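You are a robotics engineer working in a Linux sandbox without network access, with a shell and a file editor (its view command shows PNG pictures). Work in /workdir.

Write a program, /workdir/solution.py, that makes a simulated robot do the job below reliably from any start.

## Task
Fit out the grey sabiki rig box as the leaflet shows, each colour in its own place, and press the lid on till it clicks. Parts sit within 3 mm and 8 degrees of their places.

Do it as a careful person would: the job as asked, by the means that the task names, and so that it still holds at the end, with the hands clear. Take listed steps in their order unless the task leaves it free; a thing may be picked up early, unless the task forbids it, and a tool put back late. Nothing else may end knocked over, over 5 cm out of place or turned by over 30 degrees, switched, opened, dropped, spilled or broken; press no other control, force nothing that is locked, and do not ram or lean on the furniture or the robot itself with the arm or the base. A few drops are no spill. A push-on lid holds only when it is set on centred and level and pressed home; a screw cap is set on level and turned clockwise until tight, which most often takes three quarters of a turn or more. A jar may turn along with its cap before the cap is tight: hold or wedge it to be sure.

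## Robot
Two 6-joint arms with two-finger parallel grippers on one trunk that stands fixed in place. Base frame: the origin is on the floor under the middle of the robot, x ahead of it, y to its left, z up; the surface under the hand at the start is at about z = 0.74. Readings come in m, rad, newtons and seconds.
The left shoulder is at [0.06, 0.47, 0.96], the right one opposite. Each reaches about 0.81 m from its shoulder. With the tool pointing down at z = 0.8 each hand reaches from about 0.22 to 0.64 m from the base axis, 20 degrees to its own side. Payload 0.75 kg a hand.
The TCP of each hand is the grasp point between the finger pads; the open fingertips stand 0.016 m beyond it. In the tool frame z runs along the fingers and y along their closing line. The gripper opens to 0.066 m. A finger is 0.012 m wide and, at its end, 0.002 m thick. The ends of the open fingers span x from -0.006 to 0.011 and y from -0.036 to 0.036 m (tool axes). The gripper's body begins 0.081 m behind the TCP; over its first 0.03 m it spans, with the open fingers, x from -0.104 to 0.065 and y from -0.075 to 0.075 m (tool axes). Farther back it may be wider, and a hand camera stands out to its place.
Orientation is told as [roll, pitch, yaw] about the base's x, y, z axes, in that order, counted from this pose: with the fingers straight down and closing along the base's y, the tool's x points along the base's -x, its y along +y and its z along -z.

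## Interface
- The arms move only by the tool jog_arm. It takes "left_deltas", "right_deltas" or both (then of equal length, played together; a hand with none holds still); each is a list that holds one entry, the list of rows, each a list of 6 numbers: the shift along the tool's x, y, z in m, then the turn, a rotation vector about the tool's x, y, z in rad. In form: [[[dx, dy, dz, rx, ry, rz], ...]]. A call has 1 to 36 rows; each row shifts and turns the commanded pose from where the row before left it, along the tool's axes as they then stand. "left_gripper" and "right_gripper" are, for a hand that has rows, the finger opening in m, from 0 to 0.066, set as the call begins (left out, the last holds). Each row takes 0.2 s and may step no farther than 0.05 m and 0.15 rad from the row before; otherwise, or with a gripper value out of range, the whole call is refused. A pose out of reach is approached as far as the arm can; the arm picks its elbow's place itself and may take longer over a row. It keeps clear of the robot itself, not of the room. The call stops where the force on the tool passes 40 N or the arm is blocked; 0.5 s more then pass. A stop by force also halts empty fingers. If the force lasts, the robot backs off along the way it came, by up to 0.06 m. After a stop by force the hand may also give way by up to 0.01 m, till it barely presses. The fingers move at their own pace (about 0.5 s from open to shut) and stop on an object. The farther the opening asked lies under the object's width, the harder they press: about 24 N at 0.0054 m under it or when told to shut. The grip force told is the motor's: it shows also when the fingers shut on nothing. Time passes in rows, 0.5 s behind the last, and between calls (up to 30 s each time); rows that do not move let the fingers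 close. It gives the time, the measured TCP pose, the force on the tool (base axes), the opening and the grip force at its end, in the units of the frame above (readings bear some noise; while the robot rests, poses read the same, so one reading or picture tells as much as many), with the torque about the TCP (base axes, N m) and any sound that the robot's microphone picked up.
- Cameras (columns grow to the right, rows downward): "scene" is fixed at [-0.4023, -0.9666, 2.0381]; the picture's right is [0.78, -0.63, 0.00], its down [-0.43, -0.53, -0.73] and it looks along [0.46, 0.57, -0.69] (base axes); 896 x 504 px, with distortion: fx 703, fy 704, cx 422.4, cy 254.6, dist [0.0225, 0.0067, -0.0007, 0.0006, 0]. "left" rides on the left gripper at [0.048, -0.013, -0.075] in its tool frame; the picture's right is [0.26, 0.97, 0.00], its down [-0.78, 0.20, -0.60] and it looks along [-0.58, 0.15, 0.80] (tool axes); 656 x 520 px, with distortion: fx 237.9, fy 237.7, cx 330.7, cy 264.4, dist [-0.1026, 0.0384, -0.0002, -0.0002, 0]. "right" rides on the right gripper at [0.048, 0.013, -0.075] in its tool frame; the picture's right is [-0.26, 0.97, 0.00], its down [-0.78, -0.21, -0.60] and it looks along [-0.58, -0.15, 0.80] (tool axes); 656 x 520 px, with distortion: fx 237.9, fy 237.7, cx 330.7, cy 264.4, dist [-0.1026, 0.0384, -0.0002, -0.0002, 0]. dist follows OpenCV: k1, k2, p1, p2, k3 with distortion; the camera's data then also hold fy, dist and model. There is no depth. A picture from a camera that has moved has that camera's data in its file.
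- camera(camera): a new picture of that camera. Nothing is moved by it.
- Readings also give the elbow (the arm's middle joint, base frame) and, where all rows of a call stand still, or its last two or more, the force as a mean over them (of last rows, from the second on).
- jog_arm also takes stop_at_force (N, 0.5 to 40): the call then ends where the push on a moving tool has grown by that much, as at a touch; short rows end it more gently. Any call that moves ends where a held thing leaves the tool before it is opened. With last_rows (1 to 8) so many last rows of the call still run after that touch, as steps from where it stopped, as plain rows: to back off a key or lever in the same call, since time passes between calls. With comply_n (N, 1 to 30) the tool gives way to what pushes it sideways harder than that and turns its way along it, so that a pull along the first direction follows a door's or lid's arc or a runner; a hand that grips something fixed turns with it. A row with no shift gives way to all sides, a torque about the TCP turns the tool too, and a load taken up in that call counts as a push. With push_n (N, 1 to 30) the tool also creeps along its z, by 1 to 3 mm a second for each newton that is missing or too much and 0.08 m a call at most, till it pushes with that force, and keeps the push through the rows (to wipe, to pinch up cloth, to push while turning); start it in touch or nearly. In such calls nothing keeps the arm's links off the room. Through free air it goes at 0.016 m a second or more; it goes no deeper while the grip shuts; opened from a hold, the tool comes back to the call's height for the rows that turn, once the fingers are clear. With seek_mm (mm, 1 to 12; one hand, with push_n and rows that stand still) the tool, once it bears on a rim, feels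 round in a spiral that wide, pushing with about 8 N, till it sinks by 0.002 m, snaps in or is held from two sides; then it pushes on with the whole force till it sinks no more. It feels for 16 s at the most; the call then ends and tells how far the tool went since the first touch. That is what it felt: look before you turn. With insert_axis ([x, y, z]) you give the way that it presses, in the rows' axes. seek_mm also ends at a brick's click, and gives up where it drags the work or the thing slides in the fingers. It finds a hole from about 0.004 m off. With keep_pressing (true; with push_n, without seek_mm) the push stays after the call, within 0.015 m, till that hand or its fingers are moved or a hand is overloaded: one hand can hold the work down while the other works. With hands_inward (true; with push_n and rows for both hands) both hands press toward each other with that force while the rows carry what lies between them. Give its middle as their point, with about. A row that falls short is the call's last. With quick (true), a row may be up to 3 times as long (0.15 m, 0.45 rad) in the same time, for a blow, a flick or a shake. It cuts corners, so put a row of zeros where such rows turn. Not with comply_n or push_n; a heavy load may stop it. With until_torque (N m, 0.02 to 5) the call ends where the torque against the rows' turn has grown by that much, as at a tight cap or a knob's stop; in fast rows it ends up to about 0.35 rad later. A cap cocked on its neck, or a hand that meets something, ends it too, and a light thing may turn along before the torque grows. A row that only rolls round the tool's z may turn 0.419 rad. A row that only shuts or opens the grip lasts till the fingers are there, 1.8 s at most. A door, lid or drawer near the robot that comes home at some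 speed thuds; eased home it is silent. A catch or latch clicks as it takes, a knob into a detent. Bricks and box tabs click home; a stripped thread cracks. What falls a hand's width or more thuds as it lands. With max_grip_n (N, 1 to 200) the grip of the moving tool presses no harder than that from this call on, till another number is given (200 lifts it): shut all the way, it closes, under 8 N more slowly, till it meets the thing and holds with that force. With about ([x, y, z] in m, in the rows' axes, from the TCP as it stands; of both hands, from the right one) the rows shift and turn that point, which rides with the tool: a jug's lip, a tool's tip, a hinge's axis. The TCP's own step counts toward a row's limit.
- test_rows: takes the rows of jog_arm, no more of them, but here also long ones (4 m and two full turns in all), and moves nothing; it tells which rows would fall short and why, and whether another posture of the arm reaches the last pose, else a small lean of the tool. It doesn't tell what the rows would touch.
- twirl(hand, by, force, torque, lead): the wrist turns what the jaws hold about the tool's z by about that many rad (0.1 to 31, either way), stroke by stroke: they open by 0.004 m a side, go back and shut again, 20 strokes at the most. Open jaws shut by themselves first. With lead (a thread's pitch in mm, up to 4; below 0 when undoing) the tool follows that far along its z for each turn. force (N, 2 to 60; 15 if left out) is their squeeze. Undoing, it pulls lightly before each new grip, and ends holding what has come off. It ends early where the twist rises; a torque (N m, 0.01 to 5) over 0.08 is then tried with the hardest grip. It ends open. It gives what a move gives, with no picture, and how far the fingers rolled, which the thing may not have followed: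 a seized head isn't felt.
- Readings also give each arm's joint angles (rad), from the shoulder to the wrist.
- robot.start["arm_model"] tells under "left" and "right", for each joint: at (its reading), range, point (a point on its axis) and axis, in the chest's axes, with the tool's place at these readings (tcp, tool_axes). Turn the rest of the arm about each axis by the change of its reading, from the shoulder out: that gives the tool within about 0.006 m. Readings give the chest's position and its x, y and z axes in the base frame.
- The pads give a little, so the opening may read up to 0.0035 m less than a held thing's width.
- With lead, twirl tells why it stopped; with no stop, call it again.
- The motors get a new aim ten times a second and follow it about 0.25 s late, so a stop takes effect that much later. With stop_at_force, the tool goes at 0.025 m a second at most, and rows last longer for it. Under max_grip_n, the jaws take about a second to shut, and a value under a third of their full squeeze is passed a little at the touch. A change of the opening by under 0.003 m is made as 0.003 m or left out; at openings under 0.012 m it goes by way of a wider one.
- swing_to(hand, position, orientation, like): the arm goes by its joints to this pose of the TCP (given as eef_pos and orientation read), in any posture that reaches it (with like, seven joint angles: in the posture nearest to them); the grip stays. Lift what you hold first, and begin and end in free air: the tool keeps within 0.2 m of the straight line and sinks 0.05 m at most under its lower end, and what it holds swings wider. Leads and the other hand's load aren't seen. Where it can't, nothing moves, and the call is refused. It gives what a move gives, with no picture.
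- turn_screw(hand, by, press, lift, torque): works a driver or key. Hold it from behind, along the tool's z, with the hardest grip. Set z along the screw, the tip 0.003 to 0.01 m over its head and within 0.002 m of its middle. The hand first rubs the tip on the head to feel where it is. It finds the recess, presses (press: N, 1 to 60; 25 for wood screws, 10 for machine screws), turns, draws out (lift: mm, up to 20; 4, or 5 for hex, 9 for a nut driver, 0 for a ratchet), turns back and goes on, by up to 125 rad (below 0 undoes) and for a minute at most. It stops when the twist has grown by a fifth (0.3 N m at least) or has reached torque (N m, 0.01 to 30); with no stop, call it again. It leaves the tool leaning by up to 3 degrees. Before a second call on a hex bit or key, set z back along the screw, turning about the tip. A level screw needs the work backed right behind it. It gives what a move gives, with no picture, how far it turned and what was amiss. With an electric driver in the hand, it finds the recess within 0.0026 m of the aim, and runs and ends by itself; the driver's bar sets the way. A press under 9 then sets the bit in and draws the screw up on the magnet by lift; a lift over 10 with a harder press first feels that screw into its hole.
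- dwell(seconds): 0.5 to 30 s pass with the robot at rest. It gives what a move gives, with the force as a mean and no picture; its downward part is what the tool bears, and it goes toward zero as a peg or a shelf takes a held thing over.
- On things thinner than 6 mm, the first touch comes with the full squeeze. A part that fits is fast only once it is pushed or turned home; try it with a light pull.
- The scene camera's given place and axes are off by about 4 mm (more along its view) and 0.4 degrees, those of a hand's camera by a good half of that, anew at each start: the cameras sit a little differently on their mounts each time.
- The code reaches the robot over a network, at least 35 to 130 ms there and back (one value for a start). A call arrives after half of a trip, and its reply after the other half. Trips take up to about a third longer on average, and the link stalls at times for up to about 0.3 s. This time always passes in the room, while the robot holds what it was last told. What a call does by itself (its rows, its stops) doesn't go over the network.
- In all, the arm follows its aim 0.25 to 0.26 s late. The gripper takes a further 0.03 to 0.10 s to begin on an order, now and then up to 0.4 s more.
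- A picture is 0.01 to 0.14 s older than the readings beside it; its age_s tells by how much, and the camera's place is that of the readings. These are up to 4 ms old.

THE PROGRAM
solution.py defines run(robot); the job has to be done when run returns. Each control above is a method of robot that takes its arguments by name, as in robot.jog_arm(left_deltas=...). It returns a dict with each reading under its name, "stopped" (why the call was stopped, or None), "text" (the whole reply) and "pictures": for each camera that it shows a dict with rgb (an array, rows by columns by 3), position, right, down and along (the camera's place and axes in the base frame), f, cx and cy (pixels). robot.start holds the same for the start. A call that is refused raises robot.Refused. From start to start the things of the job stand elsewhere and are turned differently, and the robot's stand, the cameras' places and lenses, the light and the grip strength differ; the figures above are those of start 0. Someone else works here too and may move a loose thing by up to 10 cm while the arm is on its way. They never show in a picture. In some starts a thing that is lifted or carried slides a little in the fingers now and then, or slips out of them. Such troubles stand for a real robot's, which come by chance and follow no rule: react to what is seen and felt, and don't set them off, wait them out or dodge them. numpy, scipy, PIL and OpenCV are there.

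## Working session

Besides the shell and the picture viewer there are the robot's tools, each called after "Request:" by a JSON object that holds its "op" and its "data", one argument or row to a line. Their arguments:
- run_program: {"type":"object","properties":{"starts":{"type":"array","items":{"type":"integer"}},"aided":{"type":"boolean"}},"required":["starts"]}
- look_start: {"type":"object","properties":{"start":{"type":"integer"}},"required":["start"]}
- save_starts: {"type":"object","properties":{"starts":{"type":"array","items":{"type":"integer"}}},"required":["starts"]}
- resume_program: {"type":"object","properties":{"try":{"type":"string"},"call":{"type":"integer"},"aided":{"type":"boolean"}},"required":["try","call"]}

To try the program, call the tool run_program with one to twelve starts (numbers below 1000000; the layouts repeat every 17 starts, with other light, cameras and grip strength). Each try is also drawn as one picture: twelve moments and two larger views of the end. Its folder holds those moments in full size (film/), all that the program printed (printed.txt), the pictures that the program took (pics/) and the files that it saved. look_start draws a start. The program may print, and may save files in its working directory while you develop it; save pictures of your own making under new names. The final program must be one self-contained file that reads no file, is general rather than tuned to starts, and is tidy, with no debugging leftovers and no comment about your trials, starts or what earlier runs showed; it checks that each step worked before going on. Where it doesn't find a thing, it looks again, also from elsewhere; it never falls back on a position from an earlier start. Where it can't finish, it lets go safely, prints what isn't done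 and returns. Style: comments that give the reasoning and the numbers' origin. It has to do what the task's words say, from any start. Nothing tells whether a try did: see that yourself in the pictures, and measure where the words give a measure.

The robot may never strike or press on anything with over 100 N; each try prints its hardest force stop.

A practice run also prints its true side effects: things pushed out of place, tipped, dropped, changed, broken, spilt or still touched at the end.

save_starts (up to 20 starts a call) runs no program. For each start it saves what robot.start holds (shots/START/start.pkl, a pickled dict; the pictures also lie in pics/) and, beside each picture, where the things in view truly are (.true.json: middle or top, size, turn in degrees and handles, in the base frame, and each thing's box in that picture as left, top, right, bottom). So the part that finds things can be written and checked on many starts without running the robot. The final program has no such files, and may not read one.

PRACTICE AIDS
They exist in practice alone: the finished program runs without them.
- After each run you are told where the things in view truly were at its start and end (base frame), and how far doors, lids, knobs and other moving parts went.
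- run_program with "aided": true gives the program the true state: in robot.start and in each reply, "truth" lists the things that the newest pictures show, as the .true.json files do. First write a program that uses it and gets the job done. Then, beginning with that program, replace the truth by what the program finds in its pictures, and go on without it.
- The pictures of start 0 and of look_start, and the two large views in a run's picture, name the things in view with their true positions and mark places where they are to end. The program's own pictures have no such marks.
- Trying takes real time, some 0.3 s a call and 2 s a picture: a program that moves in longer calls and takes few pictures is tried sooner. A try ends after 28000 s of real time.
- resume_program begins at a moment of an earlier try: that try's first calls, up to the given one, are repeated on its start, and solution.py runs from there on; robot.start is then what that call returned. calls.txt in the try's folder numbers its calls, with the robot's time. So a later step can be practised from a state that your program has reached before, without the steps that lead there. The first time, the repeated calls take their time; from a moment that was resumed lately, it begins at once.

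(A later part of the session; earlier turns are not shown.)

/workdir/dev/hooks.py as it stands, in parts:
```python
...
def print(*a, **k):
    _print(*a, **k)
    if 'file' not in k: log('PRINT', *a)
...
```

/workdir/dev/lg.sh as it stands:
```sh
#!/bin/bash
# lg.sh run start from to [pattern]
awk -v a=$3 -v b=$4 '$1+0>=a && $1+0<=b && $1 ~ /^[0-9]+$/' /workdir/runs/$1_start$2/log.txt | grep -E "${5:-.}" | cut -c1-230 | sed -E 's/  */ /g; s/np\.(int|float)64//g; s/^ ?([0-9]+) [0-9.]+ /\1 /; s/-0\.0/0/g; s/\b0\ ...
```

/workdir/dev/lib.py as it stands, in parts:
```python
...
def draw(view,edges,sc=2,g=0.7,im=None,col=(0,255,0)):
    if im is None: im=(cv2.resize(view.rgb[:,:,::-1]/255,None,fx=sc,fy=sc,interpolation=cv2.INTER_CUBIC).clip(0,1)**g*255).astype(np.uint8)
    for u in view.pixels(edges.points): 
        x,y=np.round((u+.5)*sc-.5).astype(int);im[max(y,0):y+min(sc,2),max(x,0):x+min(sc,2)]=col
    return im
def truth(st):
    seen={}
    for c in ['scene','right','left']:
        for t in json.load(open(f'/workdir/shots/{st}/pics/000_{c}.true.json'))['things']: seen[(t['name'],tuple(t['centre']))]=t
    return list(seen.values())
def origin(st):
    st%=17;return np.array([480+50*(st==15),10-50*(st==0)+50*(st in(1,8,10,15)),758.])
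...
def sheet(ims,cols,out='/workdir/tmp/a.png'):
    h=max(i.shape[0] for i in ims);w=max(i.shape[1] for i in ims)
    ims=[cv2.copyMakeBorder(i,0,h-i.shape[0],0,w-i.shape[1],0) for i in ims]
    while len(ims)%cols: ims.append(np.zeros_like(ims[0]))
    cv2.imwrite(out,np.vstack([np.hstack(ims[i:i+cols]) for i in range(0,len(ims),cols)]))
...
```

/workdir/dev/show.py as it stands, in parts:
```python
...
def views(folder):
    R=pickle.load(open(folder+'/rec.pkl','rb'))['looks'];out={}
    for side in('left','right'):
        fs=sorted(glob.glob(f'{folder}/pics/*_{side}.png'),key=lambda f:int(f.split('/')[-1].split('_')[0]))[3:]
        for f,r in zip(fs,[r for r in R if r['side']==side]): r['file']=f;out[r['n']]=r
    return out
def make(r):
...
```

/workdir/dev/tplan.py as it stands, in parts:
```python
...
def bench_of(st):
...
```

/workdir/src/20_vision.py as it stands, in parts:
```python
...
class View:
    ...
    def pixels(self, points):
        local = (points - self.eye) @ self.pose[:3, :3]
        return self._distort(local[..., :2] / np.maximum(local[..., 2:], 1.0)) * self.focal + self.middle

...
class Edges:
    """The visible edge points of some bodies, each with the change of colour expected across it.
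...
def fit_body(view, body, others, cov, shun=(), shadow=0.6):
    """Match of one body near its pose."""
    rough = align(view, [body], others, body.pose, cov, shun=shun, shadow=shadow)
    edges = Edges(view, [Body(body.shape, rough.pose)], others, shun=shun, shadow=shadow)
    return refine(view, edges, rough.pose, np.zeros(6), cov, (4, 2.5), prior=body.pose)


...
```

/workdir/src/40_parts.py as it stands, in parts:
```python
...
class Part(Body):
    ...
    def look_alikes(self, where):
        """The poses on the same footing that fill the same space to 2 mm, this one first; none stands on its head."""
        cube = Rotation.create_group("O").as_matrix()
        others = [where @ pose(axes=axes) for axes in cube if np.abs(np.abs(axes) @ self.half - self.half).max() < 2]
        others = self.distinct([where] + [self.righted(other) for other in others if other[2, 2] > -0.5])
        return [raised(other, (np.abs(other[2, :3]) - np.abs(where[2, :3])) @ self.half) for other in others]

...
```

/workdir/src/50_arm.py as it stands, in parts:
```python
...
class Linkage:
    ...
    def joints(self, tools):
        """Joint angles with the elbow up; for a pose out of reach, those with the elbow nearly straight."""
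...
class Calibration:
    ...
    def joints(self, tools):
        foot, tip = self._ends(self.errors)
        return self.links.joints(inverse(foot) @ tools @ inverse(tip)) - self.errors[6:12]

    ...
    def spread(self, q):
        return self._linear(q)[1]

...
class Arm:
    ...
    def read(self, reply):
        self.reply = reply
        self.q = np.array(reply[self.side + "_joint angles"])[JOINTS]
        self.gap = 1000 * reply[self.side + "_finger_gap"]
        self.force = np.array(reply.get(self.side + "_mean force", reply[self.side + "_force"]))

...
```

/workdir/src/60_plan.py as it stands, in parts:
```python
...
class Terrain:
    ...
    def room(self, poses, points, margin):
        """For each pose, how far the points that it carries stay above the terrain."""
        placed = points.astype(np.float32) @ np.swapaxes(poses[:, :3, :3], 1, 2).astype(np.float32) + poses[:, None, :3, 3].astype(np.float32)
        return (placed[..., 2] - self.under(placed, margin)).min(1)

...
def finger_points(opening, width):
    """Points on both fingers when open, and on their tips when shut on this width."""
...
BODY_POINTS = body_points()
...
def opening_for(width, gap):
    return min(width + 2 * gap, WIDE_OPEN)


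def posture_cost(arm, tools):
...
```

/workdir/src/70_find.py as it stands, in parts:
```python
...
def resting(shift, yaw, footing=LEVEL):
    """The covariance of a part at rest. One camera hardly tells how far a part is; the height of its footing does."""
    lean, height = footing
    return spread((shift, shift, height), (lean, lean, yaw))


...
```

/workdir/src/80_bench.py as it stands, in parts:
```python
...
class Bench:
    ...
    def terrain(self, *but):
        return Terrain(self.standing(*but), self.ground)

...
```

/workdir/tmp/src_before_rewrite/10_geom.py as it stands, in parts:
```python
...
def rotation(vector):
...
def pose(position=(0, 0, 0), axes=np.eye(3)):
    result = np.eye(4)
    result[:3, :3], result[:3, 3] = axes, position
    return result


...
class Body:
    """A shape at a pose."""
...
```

```bash
cd /workdir && cat > tmp/t4.py <<'E'
exec(open('/workdir/dev/tplan.py').read().split("if __name__")[0])
b=bench_of(4)
for p in b.parts:
    if p.name=='pink bead tube': break
    p.pose=p.place
print(p.pose)
ter=b.terrain(p);arm=b.arms[0]
tools=p.pose@p.grips
ups=p.pose[2,:3]
ok=(tools[:,2,2]<-0.3)&(np.abs(tools[:,2,1])<0.6)
rows=[]
for i in np.flatnonzero(ok):
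    T=tools[i:i+1];pc=posture_cost(arm,T)[0];po=posture_cost(arm,pose(40*Z)@T)[0]
    q=arm.calibration.joints(T)[0]
    if q[2]>0.35:
        rows.append((i,np.degrees(np.arccos(-T[0,2,2])),np.degrees(np.arcsin(T[0,2,1])),pc,po,ter.room(T,BODY_POINTS,9)[0],ter.room(T,BODY_POINTS,5)[0],ter.room(T,finger_points(opening_for(p.widths[i],3.5),p.widths[i]),2.5)[0],p.widths[i],*q))
rows=np.array(rows);rows=rows[np.argsort(-np.minimum(rows[:,6],rows[:,7]+5))][:40]
print(rows)
E
python3 tmp/t4.py
```

```text
[[  0.31   0.    -0.95 130.  ]
 [ -0.95   0.    -0.31 -87.  ]
 [  0.     1.     0.    -7.  ]
 [  0.     0.     0.     1.  ]]
[[ 168.      0.      0.       inf     inf   42.62   49.78    6.3    21.      0.62    1.29    0.37    0.      1.49   -2.83]
 [ 170.      7.5     0.       inf     inf   35.05   35.05    5.69   21.      0.63    1.29    0.37   -0.04    1.36   -2.81]
 [ 166.      7.5     0.       inf     inf   15.75   22.92    5.69   21.      0.61    1.29    0.37    0.04    1.61   -2.85]
 [ 171.      7.5    -0.       inf     inf   25.8    32.96    5.69   21.      0.63    1.29    0.37   -0.04    1.36    0.32]
 [ 172.     15.      0.       inf     inf   18.59   18.59    5.17   21.      0.65    1.3     0.37   -0.09    1.23   -2.79]
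 [ 173.     15.     -0.       inf     inf   29.35   29.35    5.17   21.      0.64    1.3     0.37   -0.09    1.23    0.35]
 [ 175.     22.5    -0.       inf     inf   19.4    19.4     4.74   21.      0.66    1.3     0.39   -0.15    1.09    0.39]
 [ 177.     30.     -0.       inf    0.06    6.7     8.58    4.05   21.      0.67    1.13    0.78   -0.26    0.75    0.51]
 [ 361.     15.    -15.       inf     inf    7.69   14.85    2.55   21.      0.69    1.3     0.37   -0.24    1.57    0.39]
 [2233.     15.    -15.       inf     inf   20.8    27.97    2.55   21.      0.54    1.3     0.37    0.26    1.42   -2.94]
 [ 360.     15.     15.       inf     inf   53.4    53.45    2.55   21.      0.7     1.3     0.37   -0.24    1.58   -2.75]
 [ 358.     16.73   15.       inf     inf   33.74   40.91    1.96   21.      0.68    1.3     0.37   -0.2     1.69   -2.76]
 [2231.     16.73  -15.       inf     inf   25.84   25.84    1.96   21.      0.55    1.3     0.37    0.23    1.28   -2.93]
 [ 362.     16.73   15.       inf     inf   33.18   39.18    1.96   21.      0.71    1.3     0.37   -0.29    1.45   -2.73]
 [ 363.     16.73  -15.       inf     inf   28.66   28.66    1.96   21.      0.71    1.3     0.37   -0.29    1.46    0.41]
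 [ 356.     21.09   15.       inf     inf    5.73   12.9     1.46   21.      0.67    1.3     0.37   -0.15    1.8    -2.76]
 [ 365.     21.09  -15.       inf     inf   20.05   20.05    1.46   21.      0.72    1.31    0.37   -0.35    1.33    0.43]
 [2228.     21.09   15.       inf     inf   32.05   32.05    1.46   21.      0.56    1.31    0.37    0.2     1.15    0.23]
 [2229.     21.09  -15.       inf     inf    9.94    9.94    1.46   21.      0.57    1.31    0.37    0.2     1.14   -2.91]
 [2226.     26.82   15.       inf    0.2    21.3    21.3     1.05   21.      0.58    1.17    0.68    0.18    0.85    0.23]
 [2224.     33.23   15.      0.01    0.01    1.04   10.86    0.75   21.      0.59    1.07    0.93    0.14    0.57    0.25]
 [2230.     16.73   15.       inf     inf   -1.69    5.47    1.96   21.      0.55    1.3     0.37    0.23    1.29    0.21]
 [ 364.     21.09   15.       inf     inf   13.63   13.63    0.29   21.      0.73    1.31    0.37   -0.35    1.33   -2.7 ]
 [ 553.     30.    -30.       inf     inf   18.35   25.51   -0.62   21.      0.76    1.33    0.37   -0.47    1.68    0.45]
 [ 552.     30.     30.       inf     inf   17.17   26.17   -0.62   21.      0.76    1.33    0.37   -0.47    1.68   -2.69]
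 [ 367.     26.82  -15.       inf     inf   10.43   10.43   -0.69   21.      0.74    1.32    0.37   -0.41    1.21    0.47]
 [ 550.     30.84   30.       inf     inf   29.54   34.92   -1.15   21.      0.75    1.33    0.37   -0.42    1.79   -2.69]
 [ 555.     30.84  -30.       inf     inf    7.31   13.31   -1.15   21.      0.78    1.33    0.37   -0.53    1.56    0.46]
 [2039.     30.84  -30.       inf     inf   11.25   19.25   -1.15   21.      0.47    1.33    0.37    0.52    1.24   -3.07]
 [2036.     33.23   30.       inf     inf   -1.89    5.28   -1.6    21.      0.48    1.33    0.38    0.51    1.1     0.08]
 [ 548.     33.23   30.       inf     inf   16.15   23.32   -1.6    21.      0.73    1.33    0.37   -0.36    1.9    -2.69]
 [2034.     36.86   30.       inf    0.03   10.65   10.65   -1.97   21.      0.5     1.14    0.8     0.59    0.77   -0.05]
 [2032.     41.41   30.      0.03    0.01   -1.3     7.79   -2.24   21.      0.52    1.06    1.01    0.7     0.52   -0.18]
 [ 369.     33.23  -15.       inf     inf    3.61    3.99   -2.8    21.      0.75    1.27    0.5    -0.51    1.02    0.56]
 [ 557.     33.23  -30.       inf     inf    2.14    2.14   -2.3    21.      0.79    1.34    0.37   -0.58    1.45    0.48]
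 [2235.     16.73  -15.       inf     inf   -5.71    1.46    1.96   21.      0.53    1.3     0.37    0.28    1.55   -2.96]
 [2041.     30.    -30.       inf     inf   -6.16    1.     -0.62   21.      0.47    1.33    0.37    0.53    1.38   -3.07]
 [ 174.     22.5     0.       inf     inf   -5.09    0.91    4.74   21.      0.66    1.23    0.55   -0.16    1.     -2.73]
 [1947.     30.84  -30.       inf     inf    0.39    7.56   -4.67   22.2     0.47    1.33    0.37    0.54    1.51   -3.08]
 [1945.     30.    -30.       inf     inf   24.07   24.2    -5.27   22.2     0.47    1.33    0.37    0.53    1.38   -3.07]]
```

View /workdir/shots/4/pics/000_scene.png

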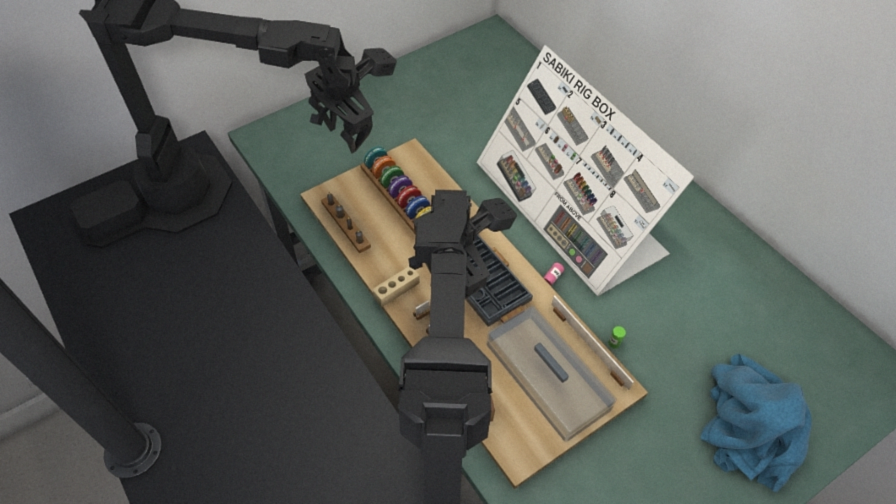

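```bash
cd /workdir && cat > tmp/t4.py <<'E'
exec(open('/workdir/dev/tplan.py').read().split("if __name__")[0])
b=bench_of(4)
print(b.arms[0].links.limits,b.arms[1].links.limits)
E
python3 tmp/t4.py; dev/lg.sh 012 12 0 400 'carton|GO_IN|passes|PRINT|berth|pick|lined' | head -70
```

```text
[[-3.05 -1.82  0.03 -3.05 -1.83 -3.05]
 [ 3.05  1.22  3.11  3.05  2.2   3.05]] [[-3.05 -1.82  0.03 -3.05 -1.83 -3.05]
 [ 3.05  1.22  3.11  3.05  2.2   3.05]]
15 search snap carton 1.56 [87.3 -57.2 24. ] z[01 0. 1. ] x[0.22 0.97 -0. ] (0.3, 0.1)
17 pick snap carton ('right', 281, 26.5)
19 see snap carton True 0.34/101 0.34/101 moved (0 0.1 0 | 0 0 0) at [87.3 -57.1 24. ] (0.3, 0.1)
19 apart snap carton 0.35/101 0.37/74 label 0.00 turned 90
19 pick snap carton ('right', 89, 28.4)
21 see snap carton True 0.32/74 0.32/74 moved (-0.1 0.1 0 | 0 0 -0.5) at [88.2 -56.1 24. ] (0.3, 0.1)
24 see snap carton True 0.41/48 moved (0.4 -0.2 0 | 0.1 0.1 -0.1) at [88.5 -56.3 24. ] (1, 0.1)
24 berth (array([-31.5, -90.5, 28. ]), np.True_)
27 passes (0.8 1.0 16.0 | 0 0 0) True part off (0.2 1.1 16.4 | 0.1 0.1 0)
28 passes (0.4 0 13.5 | 0 0 0) True part off (0.3 0.5 14.2 | 0 -0.1 0.1)
30 passes (0.4 0 8.5 | 0 0 0) False part off (3.2 0.7 12.8 | 0.4 -0.5 -0.3)
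31 GO_IN snap carton False height -0.5 final
33 berth (array([-147., -179., 24.]), np.False_)
33 berth (array([-147., -179., 24.]), np.False_)
38 passes (0 0 -0.5 | 0 0 0) False part off (1.1 -0.1 3.1 | 0 -0.3 -0.2)
39 GO_IN snap carton False height -0.5 final
43 lined up None part off (0.1 -0.1 5.5 | -0.1 -0.1 0.2)
45 passes (0 0 -0.5 | 0 0 0) False part off (2.0 1.5 2.8 | 0.3 -0.4 -0.2)
46 GO_IN snap carton False height -0.5 final
48 berth (array([-137., -322., 24.]), np.False_)
52 passes (0 0 -0.5 | 0 0 0) False part off (2.1 1.6 2.5 | 0.2 -0.4 0.3)
53 GO_IN snap carton False height -0.5 final
55 lined up None part off (0.9 0.4 2.6 | 0.2 -0.1 -0.6)
57 passes (0 0 -0.5 | 0 0 0) False part off (2.0 1.2 2.4 | 0 -0.4 0.1)
58 GO_IN snap carton False height -0.5 final
60 berth (array([-147., -179., 24.]), np.False_)
62 berth (array([-137., -322., 24.]), np.False_)
66 passes (0 0 -0.5 | 0 0 0) False part off (2.6 1.0 2.3 | 0 -0.4 0.3)
67 GO_IN snap carton False height -0.5 final
71 PRINT snap carton: it does not go in as it is held
76 search snap carton 1.27 [-139.5 -320.6 24. ] z[0.01 0.01 1. ] x[-0.48 0.88 -0. ] (0.3, 0.1)
76 pick snap carton ('right', 0, 28.4)
78 see snap carton True 0.76/116 moved (0.1 0.1 0 | 0.3 -0.4 0.1) at [-139.4 -320.5 24.1] (0.3, 0.1)
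78 apart snap carton 0.77/116 0.50/115 label 0.00 turned 0
81 see snap carton True 0.73/106 moved (0.3 -0.6 0 | 0.4 -0.3 -0.1) at [-139.1 -321.1 24.1] (1, 0.1)
81 berth (array([-31.5, -90.5, 28. ]), np.True_)
84 passes (0.8 1.0 16.0 | 0 0 0) True part off (2.0 0.4 15.3 | 0.2 -0.1 0.2)
85 passes (0.4 0 13.5 | 0 0 0) True part off (0.8 -1.5 10.9 | -0.5 0.1 0.2)
86 passes (0.4 0 8.5 | 0 0 0) True part off (0.1 0.1 8.6 | 0 0.1 -0.1)
87 passes (-0.8 0 7.2 | 0 0 0) True part off (-0.1 0 6.6 | 0 0 0.2)
88 passes (-0.8 0 2.5 | 0 0 0) True part off (-1.2 -0.2 0.2 | -0.1 0 0.4)
89 passes (-0.2 0 -0.5 | 0 0 0) True part off (2.0 1.4 0.5 | 0.3 -0.3 0)
89 GO_IN snap carton True height -0.5 final
92 see snap carton True 0.73/112 moved (1.0 0.3 0.1 | -1.6 -0.2 -0.2) at [-30.5 -90.2 28.1] (2, 0.15)
92 == FIT snap carton True (1.0 0.3 0.1 | -1.6 -0.2 -0.2)
92 pick pink bead tube ('right', 1822, 22.2)
97 berth (array([-31.5, -49. , 27.2]), np.True_)
100 passes (0 0 6.0 | 0 0 0) True part off (0.1 0.1 5.5 | -0.3 -0.4 0.4)
101 passes (0 0 -0.5 | 0 0 0) True part off (0.5 0.9 -0.4 | 0 -0.2 0.1)
101 GO_IN pink bead tube True height -0.5 final
104 pick lid ('right', 379, 14.0)
109 berth (array([0., 0., 42.]), np.True_)
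113 passes (0 0 -0.5 | 0 0 0) True part off (1.0 -0.8 0.1 | -0.3 -0.2 -0.2)
113 GO_IN lid True height -0.5 final
```

```bash
cd /workdir && dev/lg.sh 012 12 17 45 | cut -c1-200; python3 dev/show.py 012 12 19,21,24,26,33,43 1.6 190,130,490,400
```

```text
17 look r score 0.70 news (12.3 -2.2 2.8 | -2.3 0.2 1.8) off (12.0 -1.3 -1.9 | -2.8 0.2 1.8)
17 search lid 1.16 [-24.8 -255.2 23. ] z[-0. 01 1. ] x[1. 0. 0.] (0.3, 0.1)
17 search sinker rack 1.20 [-99.1 48.7 15. ] z[-0. -0. 1.] x[0.93 0.38 0. ] (0.3, 0.1)
17 search pink bead tube 1.30 [-107.9 -134.5 23.2] z[-0. 0. 1.] x[1. 0.03 0. ] (0.3, 0.1)
17 search green bead tube 1.43 [-126.9 -234.6 23.2] z[-0. 0. 1.] x[1. 01 0. ] (0.3, 0.1)
17 pick snap carton ('right', 281, 26.5)
18 land r at [86.2 -67. 90.3] off (1.0 -1.3 0.1 | 0 0 -0.1) lag [1 6 4 -4 1 1] sag [1 6 10 -1 -2 -1] F [1.0, 1.0, 1.5] gap 40.9
18 travel r [85. -66. 90.] z [0.12 0.49 -0.87] q [0.58 0.95 0.85 0.44 0.96 2.24]
19 look r score 0.71 news (-0.2 -1.3 -2.5 | 0.1 0 0.4) off (0.7 -2.7 -2.4 | 0.1 0 0.3)
19 see snap carton True 0.34/101 0.34/101 moved (0 0.1 0 | 0 0 0) at [87.3 -57.1 24. ] (0.3, 0.1)
19 apart snap carton 0.35/101 0.37/74 label 0.00 turned 90
19 pick snap carton ('right', 89, 28.4)
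20 land r at [86. -64.2 89.9] off (-0.1 0.5 -0.4 | 0.1 0.2 0.1) lag [-3 10 -3 -2 7 2] sag [0 6 10 -1 -2 -1] F [0.7, 1.1, 0.7] gap 40.9
20 travel r [86. -65. 90.] z [0.12 0.49 -0.87] q [0.58 0.96 0.81 0.43 0.98 2.27]
21 look r score 0.70 news (0 0.2 0.4 | 0 0 0) off (-0.1 0.7 0.1 | 0 0.2 0.1)
21 see snap carton True 0.32/74 0.32/74 moved (-0.1 0.1 0 | 0 0 -0.5) at [88.2 -56.1 24. ] (0.3, 0.1)
22 move r at [85.9 -64.9 47. ] off (0 -0.3 -1.2 | -0.2 0.2 0.1) lag [-3 13 -7 -6 11 4] sag [0 7 7 0 0 -1] F [0.5, -0.6, 1.9] gap 40.9
23 fingers r 0 -> 26.2 N 8.1 {'max_grip_n': 8}
24 look r score 0.70 news (0.7 0.5 0.9 | 0 -0.1 0) off (-0.6 -0.3 -4.2 | 0 0.3 0)
24 see snap carton True 0.41/48 moved (0.4 -0.2 0 | 0.1 0.1 -0.1) at [88.5 -56.3 24. ] (1, 0.1)
24 berth (array([-31.5, -90.5, 28. ]), np.True_)
25 land r at [-31.2 -98.6 83. ] off (-0.5 0 -0.4 | -0.2 0.1 0.2) lag [-2 9 -2 -9 9 5] sag [0 7 7 0 0 -1] F [-0.3, -0.1, 1.4] gap 26.2
25 travel r [-31. -99. 83.] z [0. 0.5 -0.87] q [0.63 0.61 1.5 0.61 0.77 1.87]
26 look r score 0.79 news (2.2 2.2 2.0 | 0.1 -0.1 0) off (1.7 2.2 1.6 | -0.1 0 0.2)
26 load True 0.36/48 0.40/46 0.40/49 0.42/49 0.40/48 0.42/49 0.32/50 0.45/48 0.44/49 0.31/83 SLIPPED from seat (-0.9 -0.2 -3.0 | -0.2 -3.4 0) at [-29.2 -89.6 67.2]
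27 move r at [-31.1 -97.3 61.8] off (-0.6 0 0.4 | 0.1 0.1 0) lag [2 7 2 -3 7 2] sag [0 8 6 -2 2 0] F [0.3, -0.3, 0.6] gap 26.2
27 passes (0.8 1.0 16.0 | 0 0 0) True part off (0.2 1.1 16.4 | 0.1 0.1 0)
28 move r at [-31. -97.9 59.6] off (-0.1 0.5 0.7 | 0 -0.1 0.1) lag [4 7 -2 -9 7 4] sag [0 8 6 -2 2 0] F [0.2, 0.3, 1.0] gap 26.2
28 passes (0.4 0 13.5 | 0 0 0) True part off (0.3 0.5 14.2 | 0 -0.1 0.1)
29 move r at [-30.2 -97.5 58.8] off (0.7 0.9 4.9 | 0.3 -0.1 -0.3) lag [3 -1 -1 -6 8 12] sag [0 8 6 -2 2 0] F [-0.2, -2.6, 6.9] gap 26.2
30 move r at [-28.3 -97.8 58.2] off (2.6 0.6 5.3 | 0.4 -0.5 -0.3) lag [-4 -1 -1 -3 2 4] sag [0 8 6 -2 2 0] F [0.1, -3.0, 7.5] gap 26.2
30 passes (0.4 0 8.5 | 0 0 0) False part off (3.2 0.7 12.8 | 0.4 -0.5 -0.3)
31 move r at [-29.5 -97.6 70.2] off (1.0 -0.3 2.3 | 0.3 -0.6 0) lag [-3 34 19 7 -10 -14] sag [0 8 6 -2 2 0] F [0.9, 0.9, -1.7] gap 26.2
31 GO_IN snap carton False height -0.5 final
32 land r at [-30.6 -97.2 68.2] off (-0.1 0.1 0.3 | 0.3 -0.1 -0.2) lag [-2 5 6 4 -2 -4] sag [0 8 6 -2 2 0] F [0.1, 1.2, 1.6] gap 26.2
33 look r score 0.78 news (-0.1 -0.6 -0.5 | -0.1 -0.1 -0.1) off (-0.2 -0.5 -0.2 | 0.2 -0.2 -0.3)
33 load True 0.35/48 0.57/46 0.53/46 0.44/48 0.59/46 0.46/45 0.44/44 0.66/76 0.46/45 0.58/47 SLIPPED from seat (0.6 -0.2 -5.8 | 0.1 -5.1 -0.3) at [-31. -92.7 55.5]
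33 berth (array([-147., -179., 24.]), np.False_)
33 berth (array([-147., -179., 24.]), np.False_)
35 land r at [-142. -173.5 52.2] off (0.8 0.9 1.0 | -0.2 -0.3 0) lag [-1 8 -4 2 6 4] sag [0 7 9 1 -1 -3] F [-0.1, 0.5, 0.1] gap 26.2
35 travel r [-143. -174. 51.] z [-0.44 -0.44 -0.78] q [0.83 0.86 1.2 0.03 1.72 0.1 ]
36 look r score 0.69 news (-2.5 -2.0 -0.8 | -0.1 -0.2 0) off (-1.7 -1.1 0.2 | -0.2 -0.5 0)
36 load True 0.81/86 from seat (0.1 -0.2 -0.2 | -0.1 0.1 -0.3) at [-148.4 -180.3 39.9]
37 move r at [-142.4 -173.1 41.3] off (0.6 1.2 6.3 | 0.1 -0.1 0) lag [3 -2 7 -3 17 2] sag [0 8 7 0 0 -1] F [-3.7, -4.0, 11.1] gap 26.5
38 move r at [-142. -174.4 38.7] off (1.0 -0.2 4.7 | 0 -0.3 -0.2) lag [-3 -3 1 -5 9 0] sag [0 8 7 0 0 -1] F [-0.5, -1.4, 7.5] gap 26.2
38 passes (0 0 -0.5 | 0 0 0) False part off (1.1 -0.1 3.1 | 0 -0.3 -0.2)
39 move r at [-143.8 -175.8 38.3] off (-0.8 -1.5 0.3 | -0.4 0.4 -0.1) lag [-3 9 1 -3 5 2] sag [0 8 7 0 0 -1] F [-2.7, -2.2, 1.2] gap 26.2
39 GO_IN snap carton False height -0.5 final
40 land r at [-143.8 -174.3 38.5] off (-0.8 0 0.5 | -0.1 0.1 -0.1) lag [-1 7 1 1 7 1] sag [0 8 7 0 0 -1] F [0.3, -0.5, 0.9] gap 26.2
41 look r score 0.73 news (0 0 -0.2 | 0 0 -0.1) off (-0.7 -0.1 0.3 | -0.1 0.1 -0.2)
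41 load True 0.29/56 0.51/93 0.62/71 0.59/60 0.76/94 SLIPPED from seat (4.4 -0.3 0.2 | -0.3 2.0 -0.1) at [-150.2 -181.7 29.2]
42 land r at [-140.8 -171.8 38.7] off (0 0 2.7 | 0 -0.1 0.1) lag [-1 1 1 2 9 1] sag [0 7 7 0 1 -1] F [-1.0, -1.6, 7.1] gap 26.2
43 look r score 0.71 news (-0.1 -0.2 -0.2 | -0.1 0 0.1) off (-0.1 -0.2 2.5 | -0.1 -0.1 0.2)
43 load True 0.79/94 from seat (0.1 0 -0.5 | 0 0 0) at [-146.9 -179.1 29.5]
43 lined up None part off (0.1 -0.1 5.5 | -0.1 -0.1 0.2)
44 move r at [-141.8 -170.8 37.5] off (-0.8 1.1 5.0 | 0.1 0 -0.4) lag [3 -5 0 1 14 1] sag [0 5 7 -1 3 -2] F [-0.1, -1.5, 10.9] gap 26.2
45 move r at [-139. -170.5 35.8] off (2.0 1.4 4.3 | 0.3 -0.4 -0.2) lag [-3 -2 -6 -4 11 -2] sag [0 5 7 -1 3 -2] F [2.2, 1.3, 10.4] gap 26.2
45 passes (0 0 -0.5 | 0 0 0) False part off (2.0 1.5 2.8 | 0.3 -0.4 -0.2)
```

View /workdir/tmp/a.png

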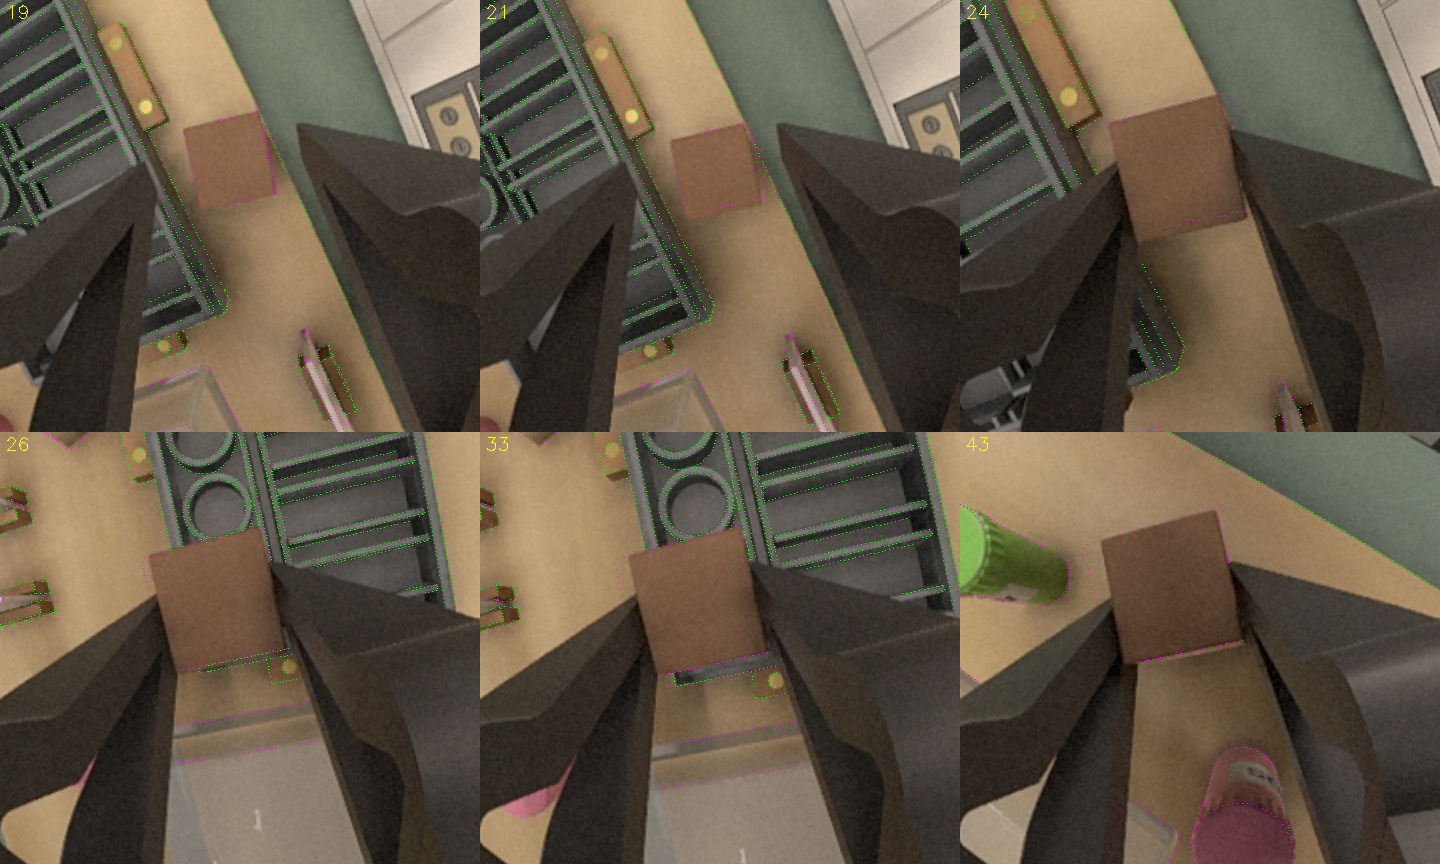

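```bash
cd /workdir && cat > tmp/t5.py <<'E'
import sys;sys.argv=['x']
exec(open('/workdir/dev/show.py').read())
V=views('/workdir/runs/012_start12')
print([ (t['name'],np.array(t['centre'])*1000-origin(12),t['yaw'],t['tilt']) for t in truth(12) if 'carton' in t['name']])
ims=[]
for n in (15,19,21):
    v=make(V[n]);p=[p for p in v.parts if 'carton' in p.name][0]
    base=pose((87.3,-57.1,24),rotation(Z*np.arctan2(.97,.22)))
    for al in p.look_alikes(base):
        others=v.fix+[q for q in v.parts if q is not p and q.pose is not None]
        m=fit_body(v,Body(p.shape,al),others,resting(1.5,2),v.hand)
        m2=fit_body(v,Body(p.shape,al),others,spread(3,2),v.hand)
        print(n,m.score,m.count,m.pose[:3,3],m.pose[:3,0],'free',m2.score,m2.count,m2.pose[:3,3],v.eye)
        im=draw(v,Edges(v,[Body(p.shape,m.pose)],others),sc=4);c=(v.pixels(m.pose[:3,3]+20*Z)*4).astype(int)
        ims.append(im[max(c[1]-200,0):c[1]+200,max(c[0]-200,0):c[0]+200])
sheet(ims,3)
E
python3 tmp/t5.py
```

```text
[('snap carton', array([ 87., -57.,  24.]), -13.0, 0)]Traceback (most recent call last):
  File "/workdir/tmp/t5.py", line 7, in <module>
    v=make(V[n]);p=[p for p in v.parts if 'carton' in p.name][0]
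           ~^^^
KeyError: 15
```

View /workdir/tmp/a.png

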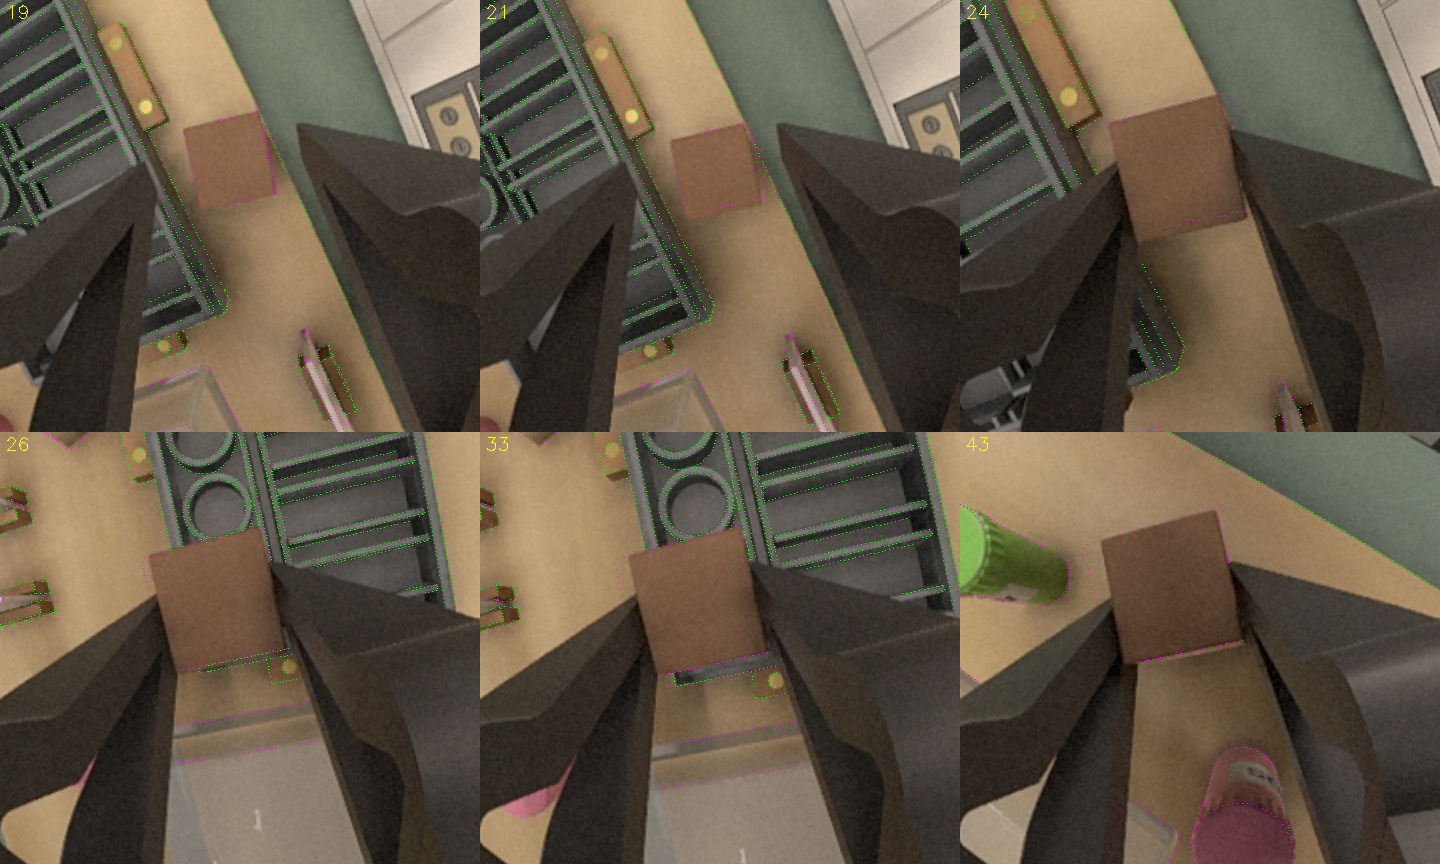

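```bash
cd /workdir && sed -i 's/(15,19,21)/(19,21,24)/' tmp/t5.py && python3 tmp/t5.py
```

```text
[('snap carton', array([ 87., -57.,  24.]), -13.0, 0)]
19 0.3496903722776608 101 [ 87.18 -57.07  24.02] [0.22 0.98 0.  ] free 0.4382360047166954 101 [ 87.79 -57.04  24.97] [ 99.43 -65.42 177.77]
19 0.36699896918967867 74 [ 88.17 -56.19  24.  ] [-0.97  0.22  0.  ] free 0.38741755738269684 74 [ 89.7  -58.01  33.84] [ 99.43 -65.42 177.77]
21 0.3562056952699757 74 [ 87.21 -56.99  24.02] [0.23 0.97 0.  ] free 0.4101084080124638 74 [ 87.46 -57.22  26.46] [ 99.85 -60.99 180.18]
21 0.3182096957046357 74 [ 88.01 -56.05  23.99] [-0.97  0.23 -0.  ] free 0.35110318762822795 74 [ 89.67 -57.7   33.58] [ 99.85 -60.99 180.18]
24 0.6687908528728244 47 [ 87.31 -57.06  24.03] [0.24 0.97 0.  ] free 0.6785433196964259 47 [ 87.47 -57.25  24.66] [ 99.29 -61.87 133.8 ]
24 0.40665377546985343 48 [ 88.45 -56.27  24.  ] [-0.97  0.23  0.  ] free 0.5682983342110622 47 [ 89.95 -57.85  30.28] [ 99.29 -61.87 133.8 ]
```

View /workdir/tmp/a.png

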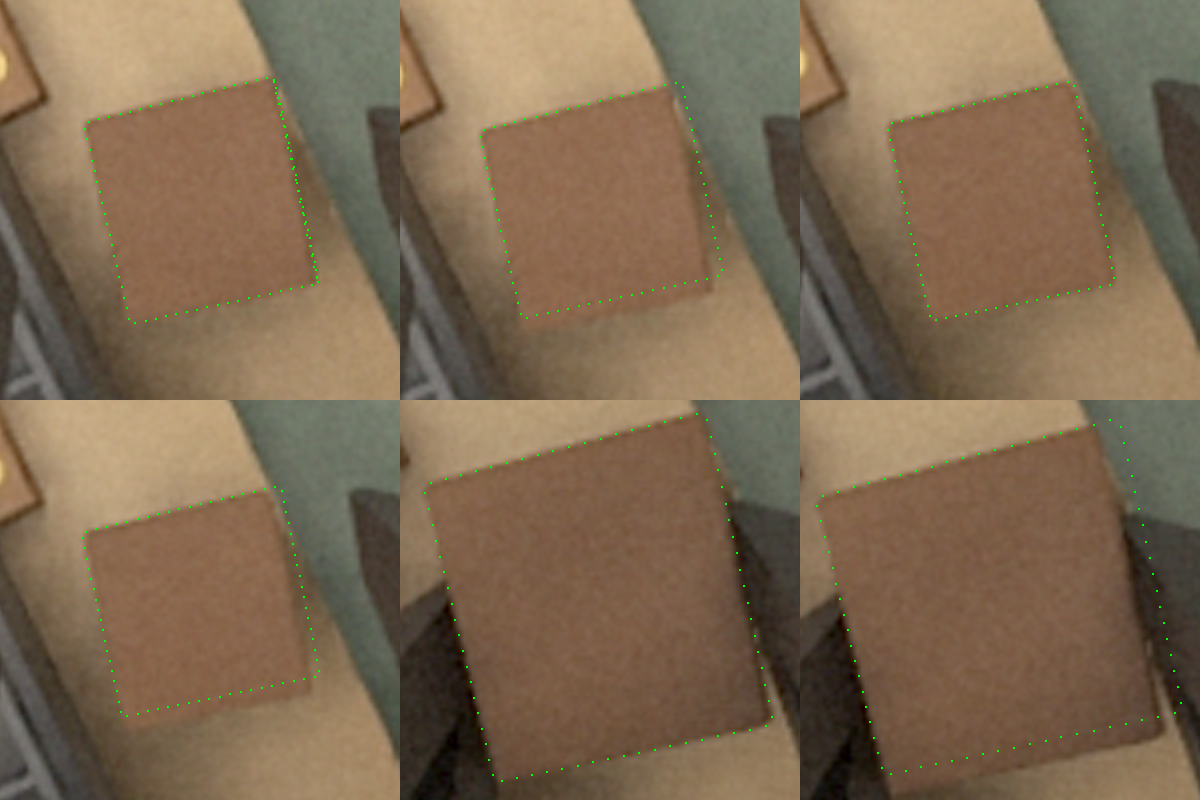

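```bash
cd /workdir && for s in 3 16; do echo "== $s"; dev/lg.sh 012 $s 0 62 'search|pick|PRINT|look' | cut -c1-130 | head -32; done; for s in 0 3 4 8 9 10 11 12 13 14 15 16; do echo $s $(grep -c 'GO_IN.*True' runs/012_start$s/log.txt) $(grep -c 'GO_IN.*False' runs/012_start$s/log.txt) $(grep PRINT runs/012_start$s/log.txt | cut -c12-90| tr '\n' ';'); done
```

```text
== 3
12 look l score 0.48 ** news (5.4 -0.4 16.2 | -0.4 -1.3 1.4) off (5.9 -0.4 17.2 | -0.1 -1.4 1.5)
14 look l score 0.41 ** news (-0.5 0.1 0 | -0.3 0.2 -0.1) off (0.6 1.2 0.8 | -0.2 0.2 -0.2)
17 look r score 0.63 news (4.0 3.1 16.3 | -1.5 -2.3 3.1) off (3.1 2.9 19.5 | -1.0 -2.4 3.3)
17 search lid 1.16 [-24.4 -255.3 22.9] z[-0. -0. 1.] x[1. 0. 0.] (0.3, 0.1)
17 search sinker rack 1.08 [-162.3 41.9 15. ] z[0. 01 1. ] x[-0.15 -0.99 01] (0.3, 0.1)
17 search snap carton 1.47 [-150. -123.8 24. ] z[-0. 0.01 1. ] x[-0.94 -0.35 -0. ] (0.3, 0.1)
17 search pink bead tube 1.29 [-91.8 -96.2 23.2] z[-0. 0. 1.] x[0.99 -0.13 0. ] (0.3, 0.1)
19 look r score 0.62 news (0.4 -2.1 3.6 | 0.4 -0.2 -0.5) off (1.1 -1.0 4.3 | 0.4 0.1 -0.5)
19 search green bead tube 1.36 [134.6 -225.3 -6.6] z[0.96 -0.27 0. ] x[-0.27 -0.96 0. ] (0.3, 0.1)
21 look r score 0.82 news (1.6 -0.9 -0.2 | -0.2 0 -0.3) off (2.0 -1.0 -2.1 | -0.3 0.3 -0.5)
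23 look r score 0.74 news (0 -0.3 0.7 | 0 0 -0.2) off (-0.9 -0.1 -3.1 | -0.1 0.3 -0.3)
26 look l score 0.90 news (-0.2 0 -1.0 | 0 0.1 -0.1) off (-1.0 -0.3 -1.0 | -0.3 -0.1 0)
29 look r score 0.83 news (-0.1 1.1 -0.9 | 0 0.1 0) off (-0.3 -0.8 0 | -0.3 0.1 0.1)
32 look l score 0.57 news (2.4 1.1 -1.1 | 0.1 0 -0.1) off (2.5 1.4 -1.7 | 0.3 -0.1 -0.1)
32 pick green bead tube None
32 PRINT green bead tube: the fingers have no room around it
32 pick green bead tube None
32 PRINT green bead tube: the fingers have no room around it
32 pick green bead tube None
32 PRINT green bead tube: the fingers have no room around it
32 pick green bead tube None
32 PRINT green bead tube: the fingers have no room around it
32 pick lid ('right', 379, 14.0)
35 look r score 0.64 news (2.3 -1.1 1.3 | -0.8 -0.3 -0.1) off (2.1 -1.7 -0.3 | -1.1 -0.1 0.2)
38 look r score 0.59 news (0 0.7 0 | 0 0.1 0.1) off (0.5 1.2 -0.6 | -0.1 0 0.3)
41 look r score 0.77 news (0.5 0.4 0.6 | 0.2 0 0) off (-1.1 -0.4 -6.0 | -0.1 0.2 0)
45 look r score 0.74 news (-0.3 0.2 -0.1 | -0.1 0.1 0) off (1.1 -0.5 4.7 | 0.2 -0.3 -0.3)
47 look r score 0.76 news (-1.0 -0.7 0.4 | 0.2 0 0.1) off (-26.5 -30.5 -6.9 | -0.2 -0.1 -0.3)
56 look r score 0.68 news (-1.3 -1.6 -0.3 | -0.1 0.3 0.1) off (-24.5 -28.2 16.5 | 1.8 -2.1 0)
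60 look r score 0.72 news (-0.9 -1.4 0.1 | 0 0.2 0.1) off (-13.2 -18.2 -4.3 | 0 0 -0.2)
== 16
12 look l score 0.60 news (3.5 3.8 5.2 | 0.1 -1.4 -0.7) off (2.9 2.5 5.9 | -0.1 -1.3 -0.6)
14 look l score 0.47 ** news (-0.8 0 -0.4 | 0 0.1 -0.2) off (-0.1 1.0 -0.8 | 0.1 0.3 -0.2)
15 search lid 0.91 [-73.4 66.5 55.1] z[0.94 01 -0.33] x[-0.33 02 -0.94] (4, 1.5)
15 search green bead tube 1.08 [110. -115.8 11.4] z[0.02 -1. -0. ] x[1. 0.02 -0. ] (0.3, 0.1)
17 look r score 0.68 news (4.8 5.4 4.5 | -1.7 -2.4 -0.3) off (4.7 5.3 6.3 | -1.5 -2.4 -0.3)
17 search lid 1.07 [-24.3 -255.3 22.9] z[-0. -0. 1.] x[1. 0. 0.] (0.3, 0.1)
17 search sinker rack 1.18 [-140.1 74.8 14.9] z[01 0. 1. ] x[1. 0. 0.01] (0.3, 0.1)
17 search snap carton 1.41 [-123.8 -231.9 24. ] z[-0. 0. 1.] x[-0.84 0.55 -0. ] (0.3, 0.1)
17 search pink bead tube 1.18 [-121.7 -118.2 23.2] z[01 -0. 1. ] x[1. 0.08 0.01] (0.3, 0.1)
19 look r score 0.67 news (4.6 1.2 1.0 | -0.3 0.2 -0.1) off (4.6 2.3 1.3 | 0.2 0.2 0)
19 search green bead tube 1.43 [134.8 -154. -6.6] z[0.99 0.17 0. ] x[0.17 -0.99 0. ] (0.3, 0.1)
21 look r score 0.81 news (1.2 -1.1 -0.5 | -0.2 0 -0.4) off (0.4 0.1 -1.0 | -0.1 0.1 -0.3)
23 look r score 0.78 news (0.3 -0.4 0.2 | -0.1 0.1 -0.1) off (-0.6 0.9 -1.7 | -0.2 0.3 0.1)
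26 look l score 0.91 news (-1.1 -0.4 -0.8 | -0.2 0.2 -0.2) off (-0.9 1.3 -0.8 | 0 0.2 0)
29 look r score 0.84 news (0.3 1.7 -0.4 | 0.1 0 0) off (-0.5 1.3 -1.7 | 0 0.2 -0.2)
32 look l score 0.67 news (1.6 -0.6 -1.3 | -0.1 0 -0.1) off (2.3 -0.7 -1.1 | -0.2 0 -0.4)
32 pick green bead tube None
32 PRINT green bead tube: the fingers have no room around it
32 pick green bead tube None
32 PRINT green bead tube: the fingers have no room around it
32 pick green bead tube None
32 PRINT green bead tube: the fingers have no room around it
32 pick green bead tube None
32 PRINT green bead tube: the fingers have no room around it
32 pick lid ('right', 379, 14.0)
35 look r score 0.63 news (0.7 0.4 0.5 | -0.4 0 -0.1) off (1.0 0.2 -0.5 | -0.5 -0.1 -0.1)
38 look r score 0.61 news (0 -0.4 -0.5 | -0.1 0.1 0) off (0 0.7 -0.4 | -0.1 0 -0.1)
41 look r score 0.83 news (0.6 0.4 0.9 | 0.2 0 -0.1) off (-0.3 -0.9 -3.3 | -0.1 0.5 0)
45 look r score 0.76 news (0.1 0.2 0.8 | 0.1 0 0) off (0.9 0 2.4 | 0 0.1 -0.3)
47 look r score 0.81 news (-1.0 -1.3 -0.4 | 0.1 0.1 0) off (-25.3 -28.5 -10.1 | 0 0.2 -0.1)
56 look r score 0.80 * news (-6.5 -5.6 0.2 | 0.1 0.4 -0.4) off (-30.6 -31.5 11.1 | 1.7 -0.9 -0.3)
60 look r score 0.78 news (-1.0 -1.0 0.1 | -0.1 -0.1 0) off (-16.5 -18.1 -6.8 | 0 -0.2 0)
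0 1 0 PRINT snap carton: the fingers have no room around it; PRINT snap carton: the fingers have no room around it; PRINT snap carton: the fingers have no room around it; PRINT snap carton: the fingers have no room around it;
3 1 0 PRINT green bead tube: the fingers have no room around it; PRINT green bead tube: the fingers have no room around it; PRINT green bead tube: the fingers have no room around it; PRINT green bead tube: the fingers have no room around it;
4 1 0 PRINT pink bead tube: the fingers have no room around it; PRINT pink bead tube: the fingers have no room around it; PRINT pink bead tube: the fingers have no room around it; PRINT pink bead tube: the fingers have no room around it;
8 2 1
9 3 0 PRINT lid: it slipped out of the fingers;
10 3 0
11 0 0 PRINT yellow winder: the fingers have no room around it; PRINT yellow winder: the fingers have no room around it; PRINT yellow winder: the fingers have no room around it; PRINT yellow winder: the fingers have no room around it; PRINT red winder: the fingers have no room around it; PRINT red winder: the fingers have no room around it; PRINT red winder: the fingers have no room around it; PRINT red winder: the fingers have no room around it; PRINT lid: the fingers have no room around it; PRINT lid: the fingers have no room around it; PRINT lid: the fingers have no room around it; PRINT lid: the fingers have no room around it;
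12 3 6 PRINT snap carton: it does not go in as it is held;
13 1 0
14 3 0
15 0 0 PRINT teal winder: the fingers have no room around it; PRINT teal winder: the fingers have no room around it; PRINT teal winder: the fingers have no room around it; PRINT teal winder: the fingers have no room around it; PRINT lid: the fingers have no room around it; PRINT lid: the fingers have no room around it; PRINT lid: the fingers have no room around it; PRINT lid: the fingers have no room around it;
16 1 0 PRINT green bead tube: the fingers have no room around it; PRINT green bead tube: the fingers have no room around it; PRINT green bead tube: the fingers have no room around it; PRINT green bead tube: the fingers have no room around it;
```

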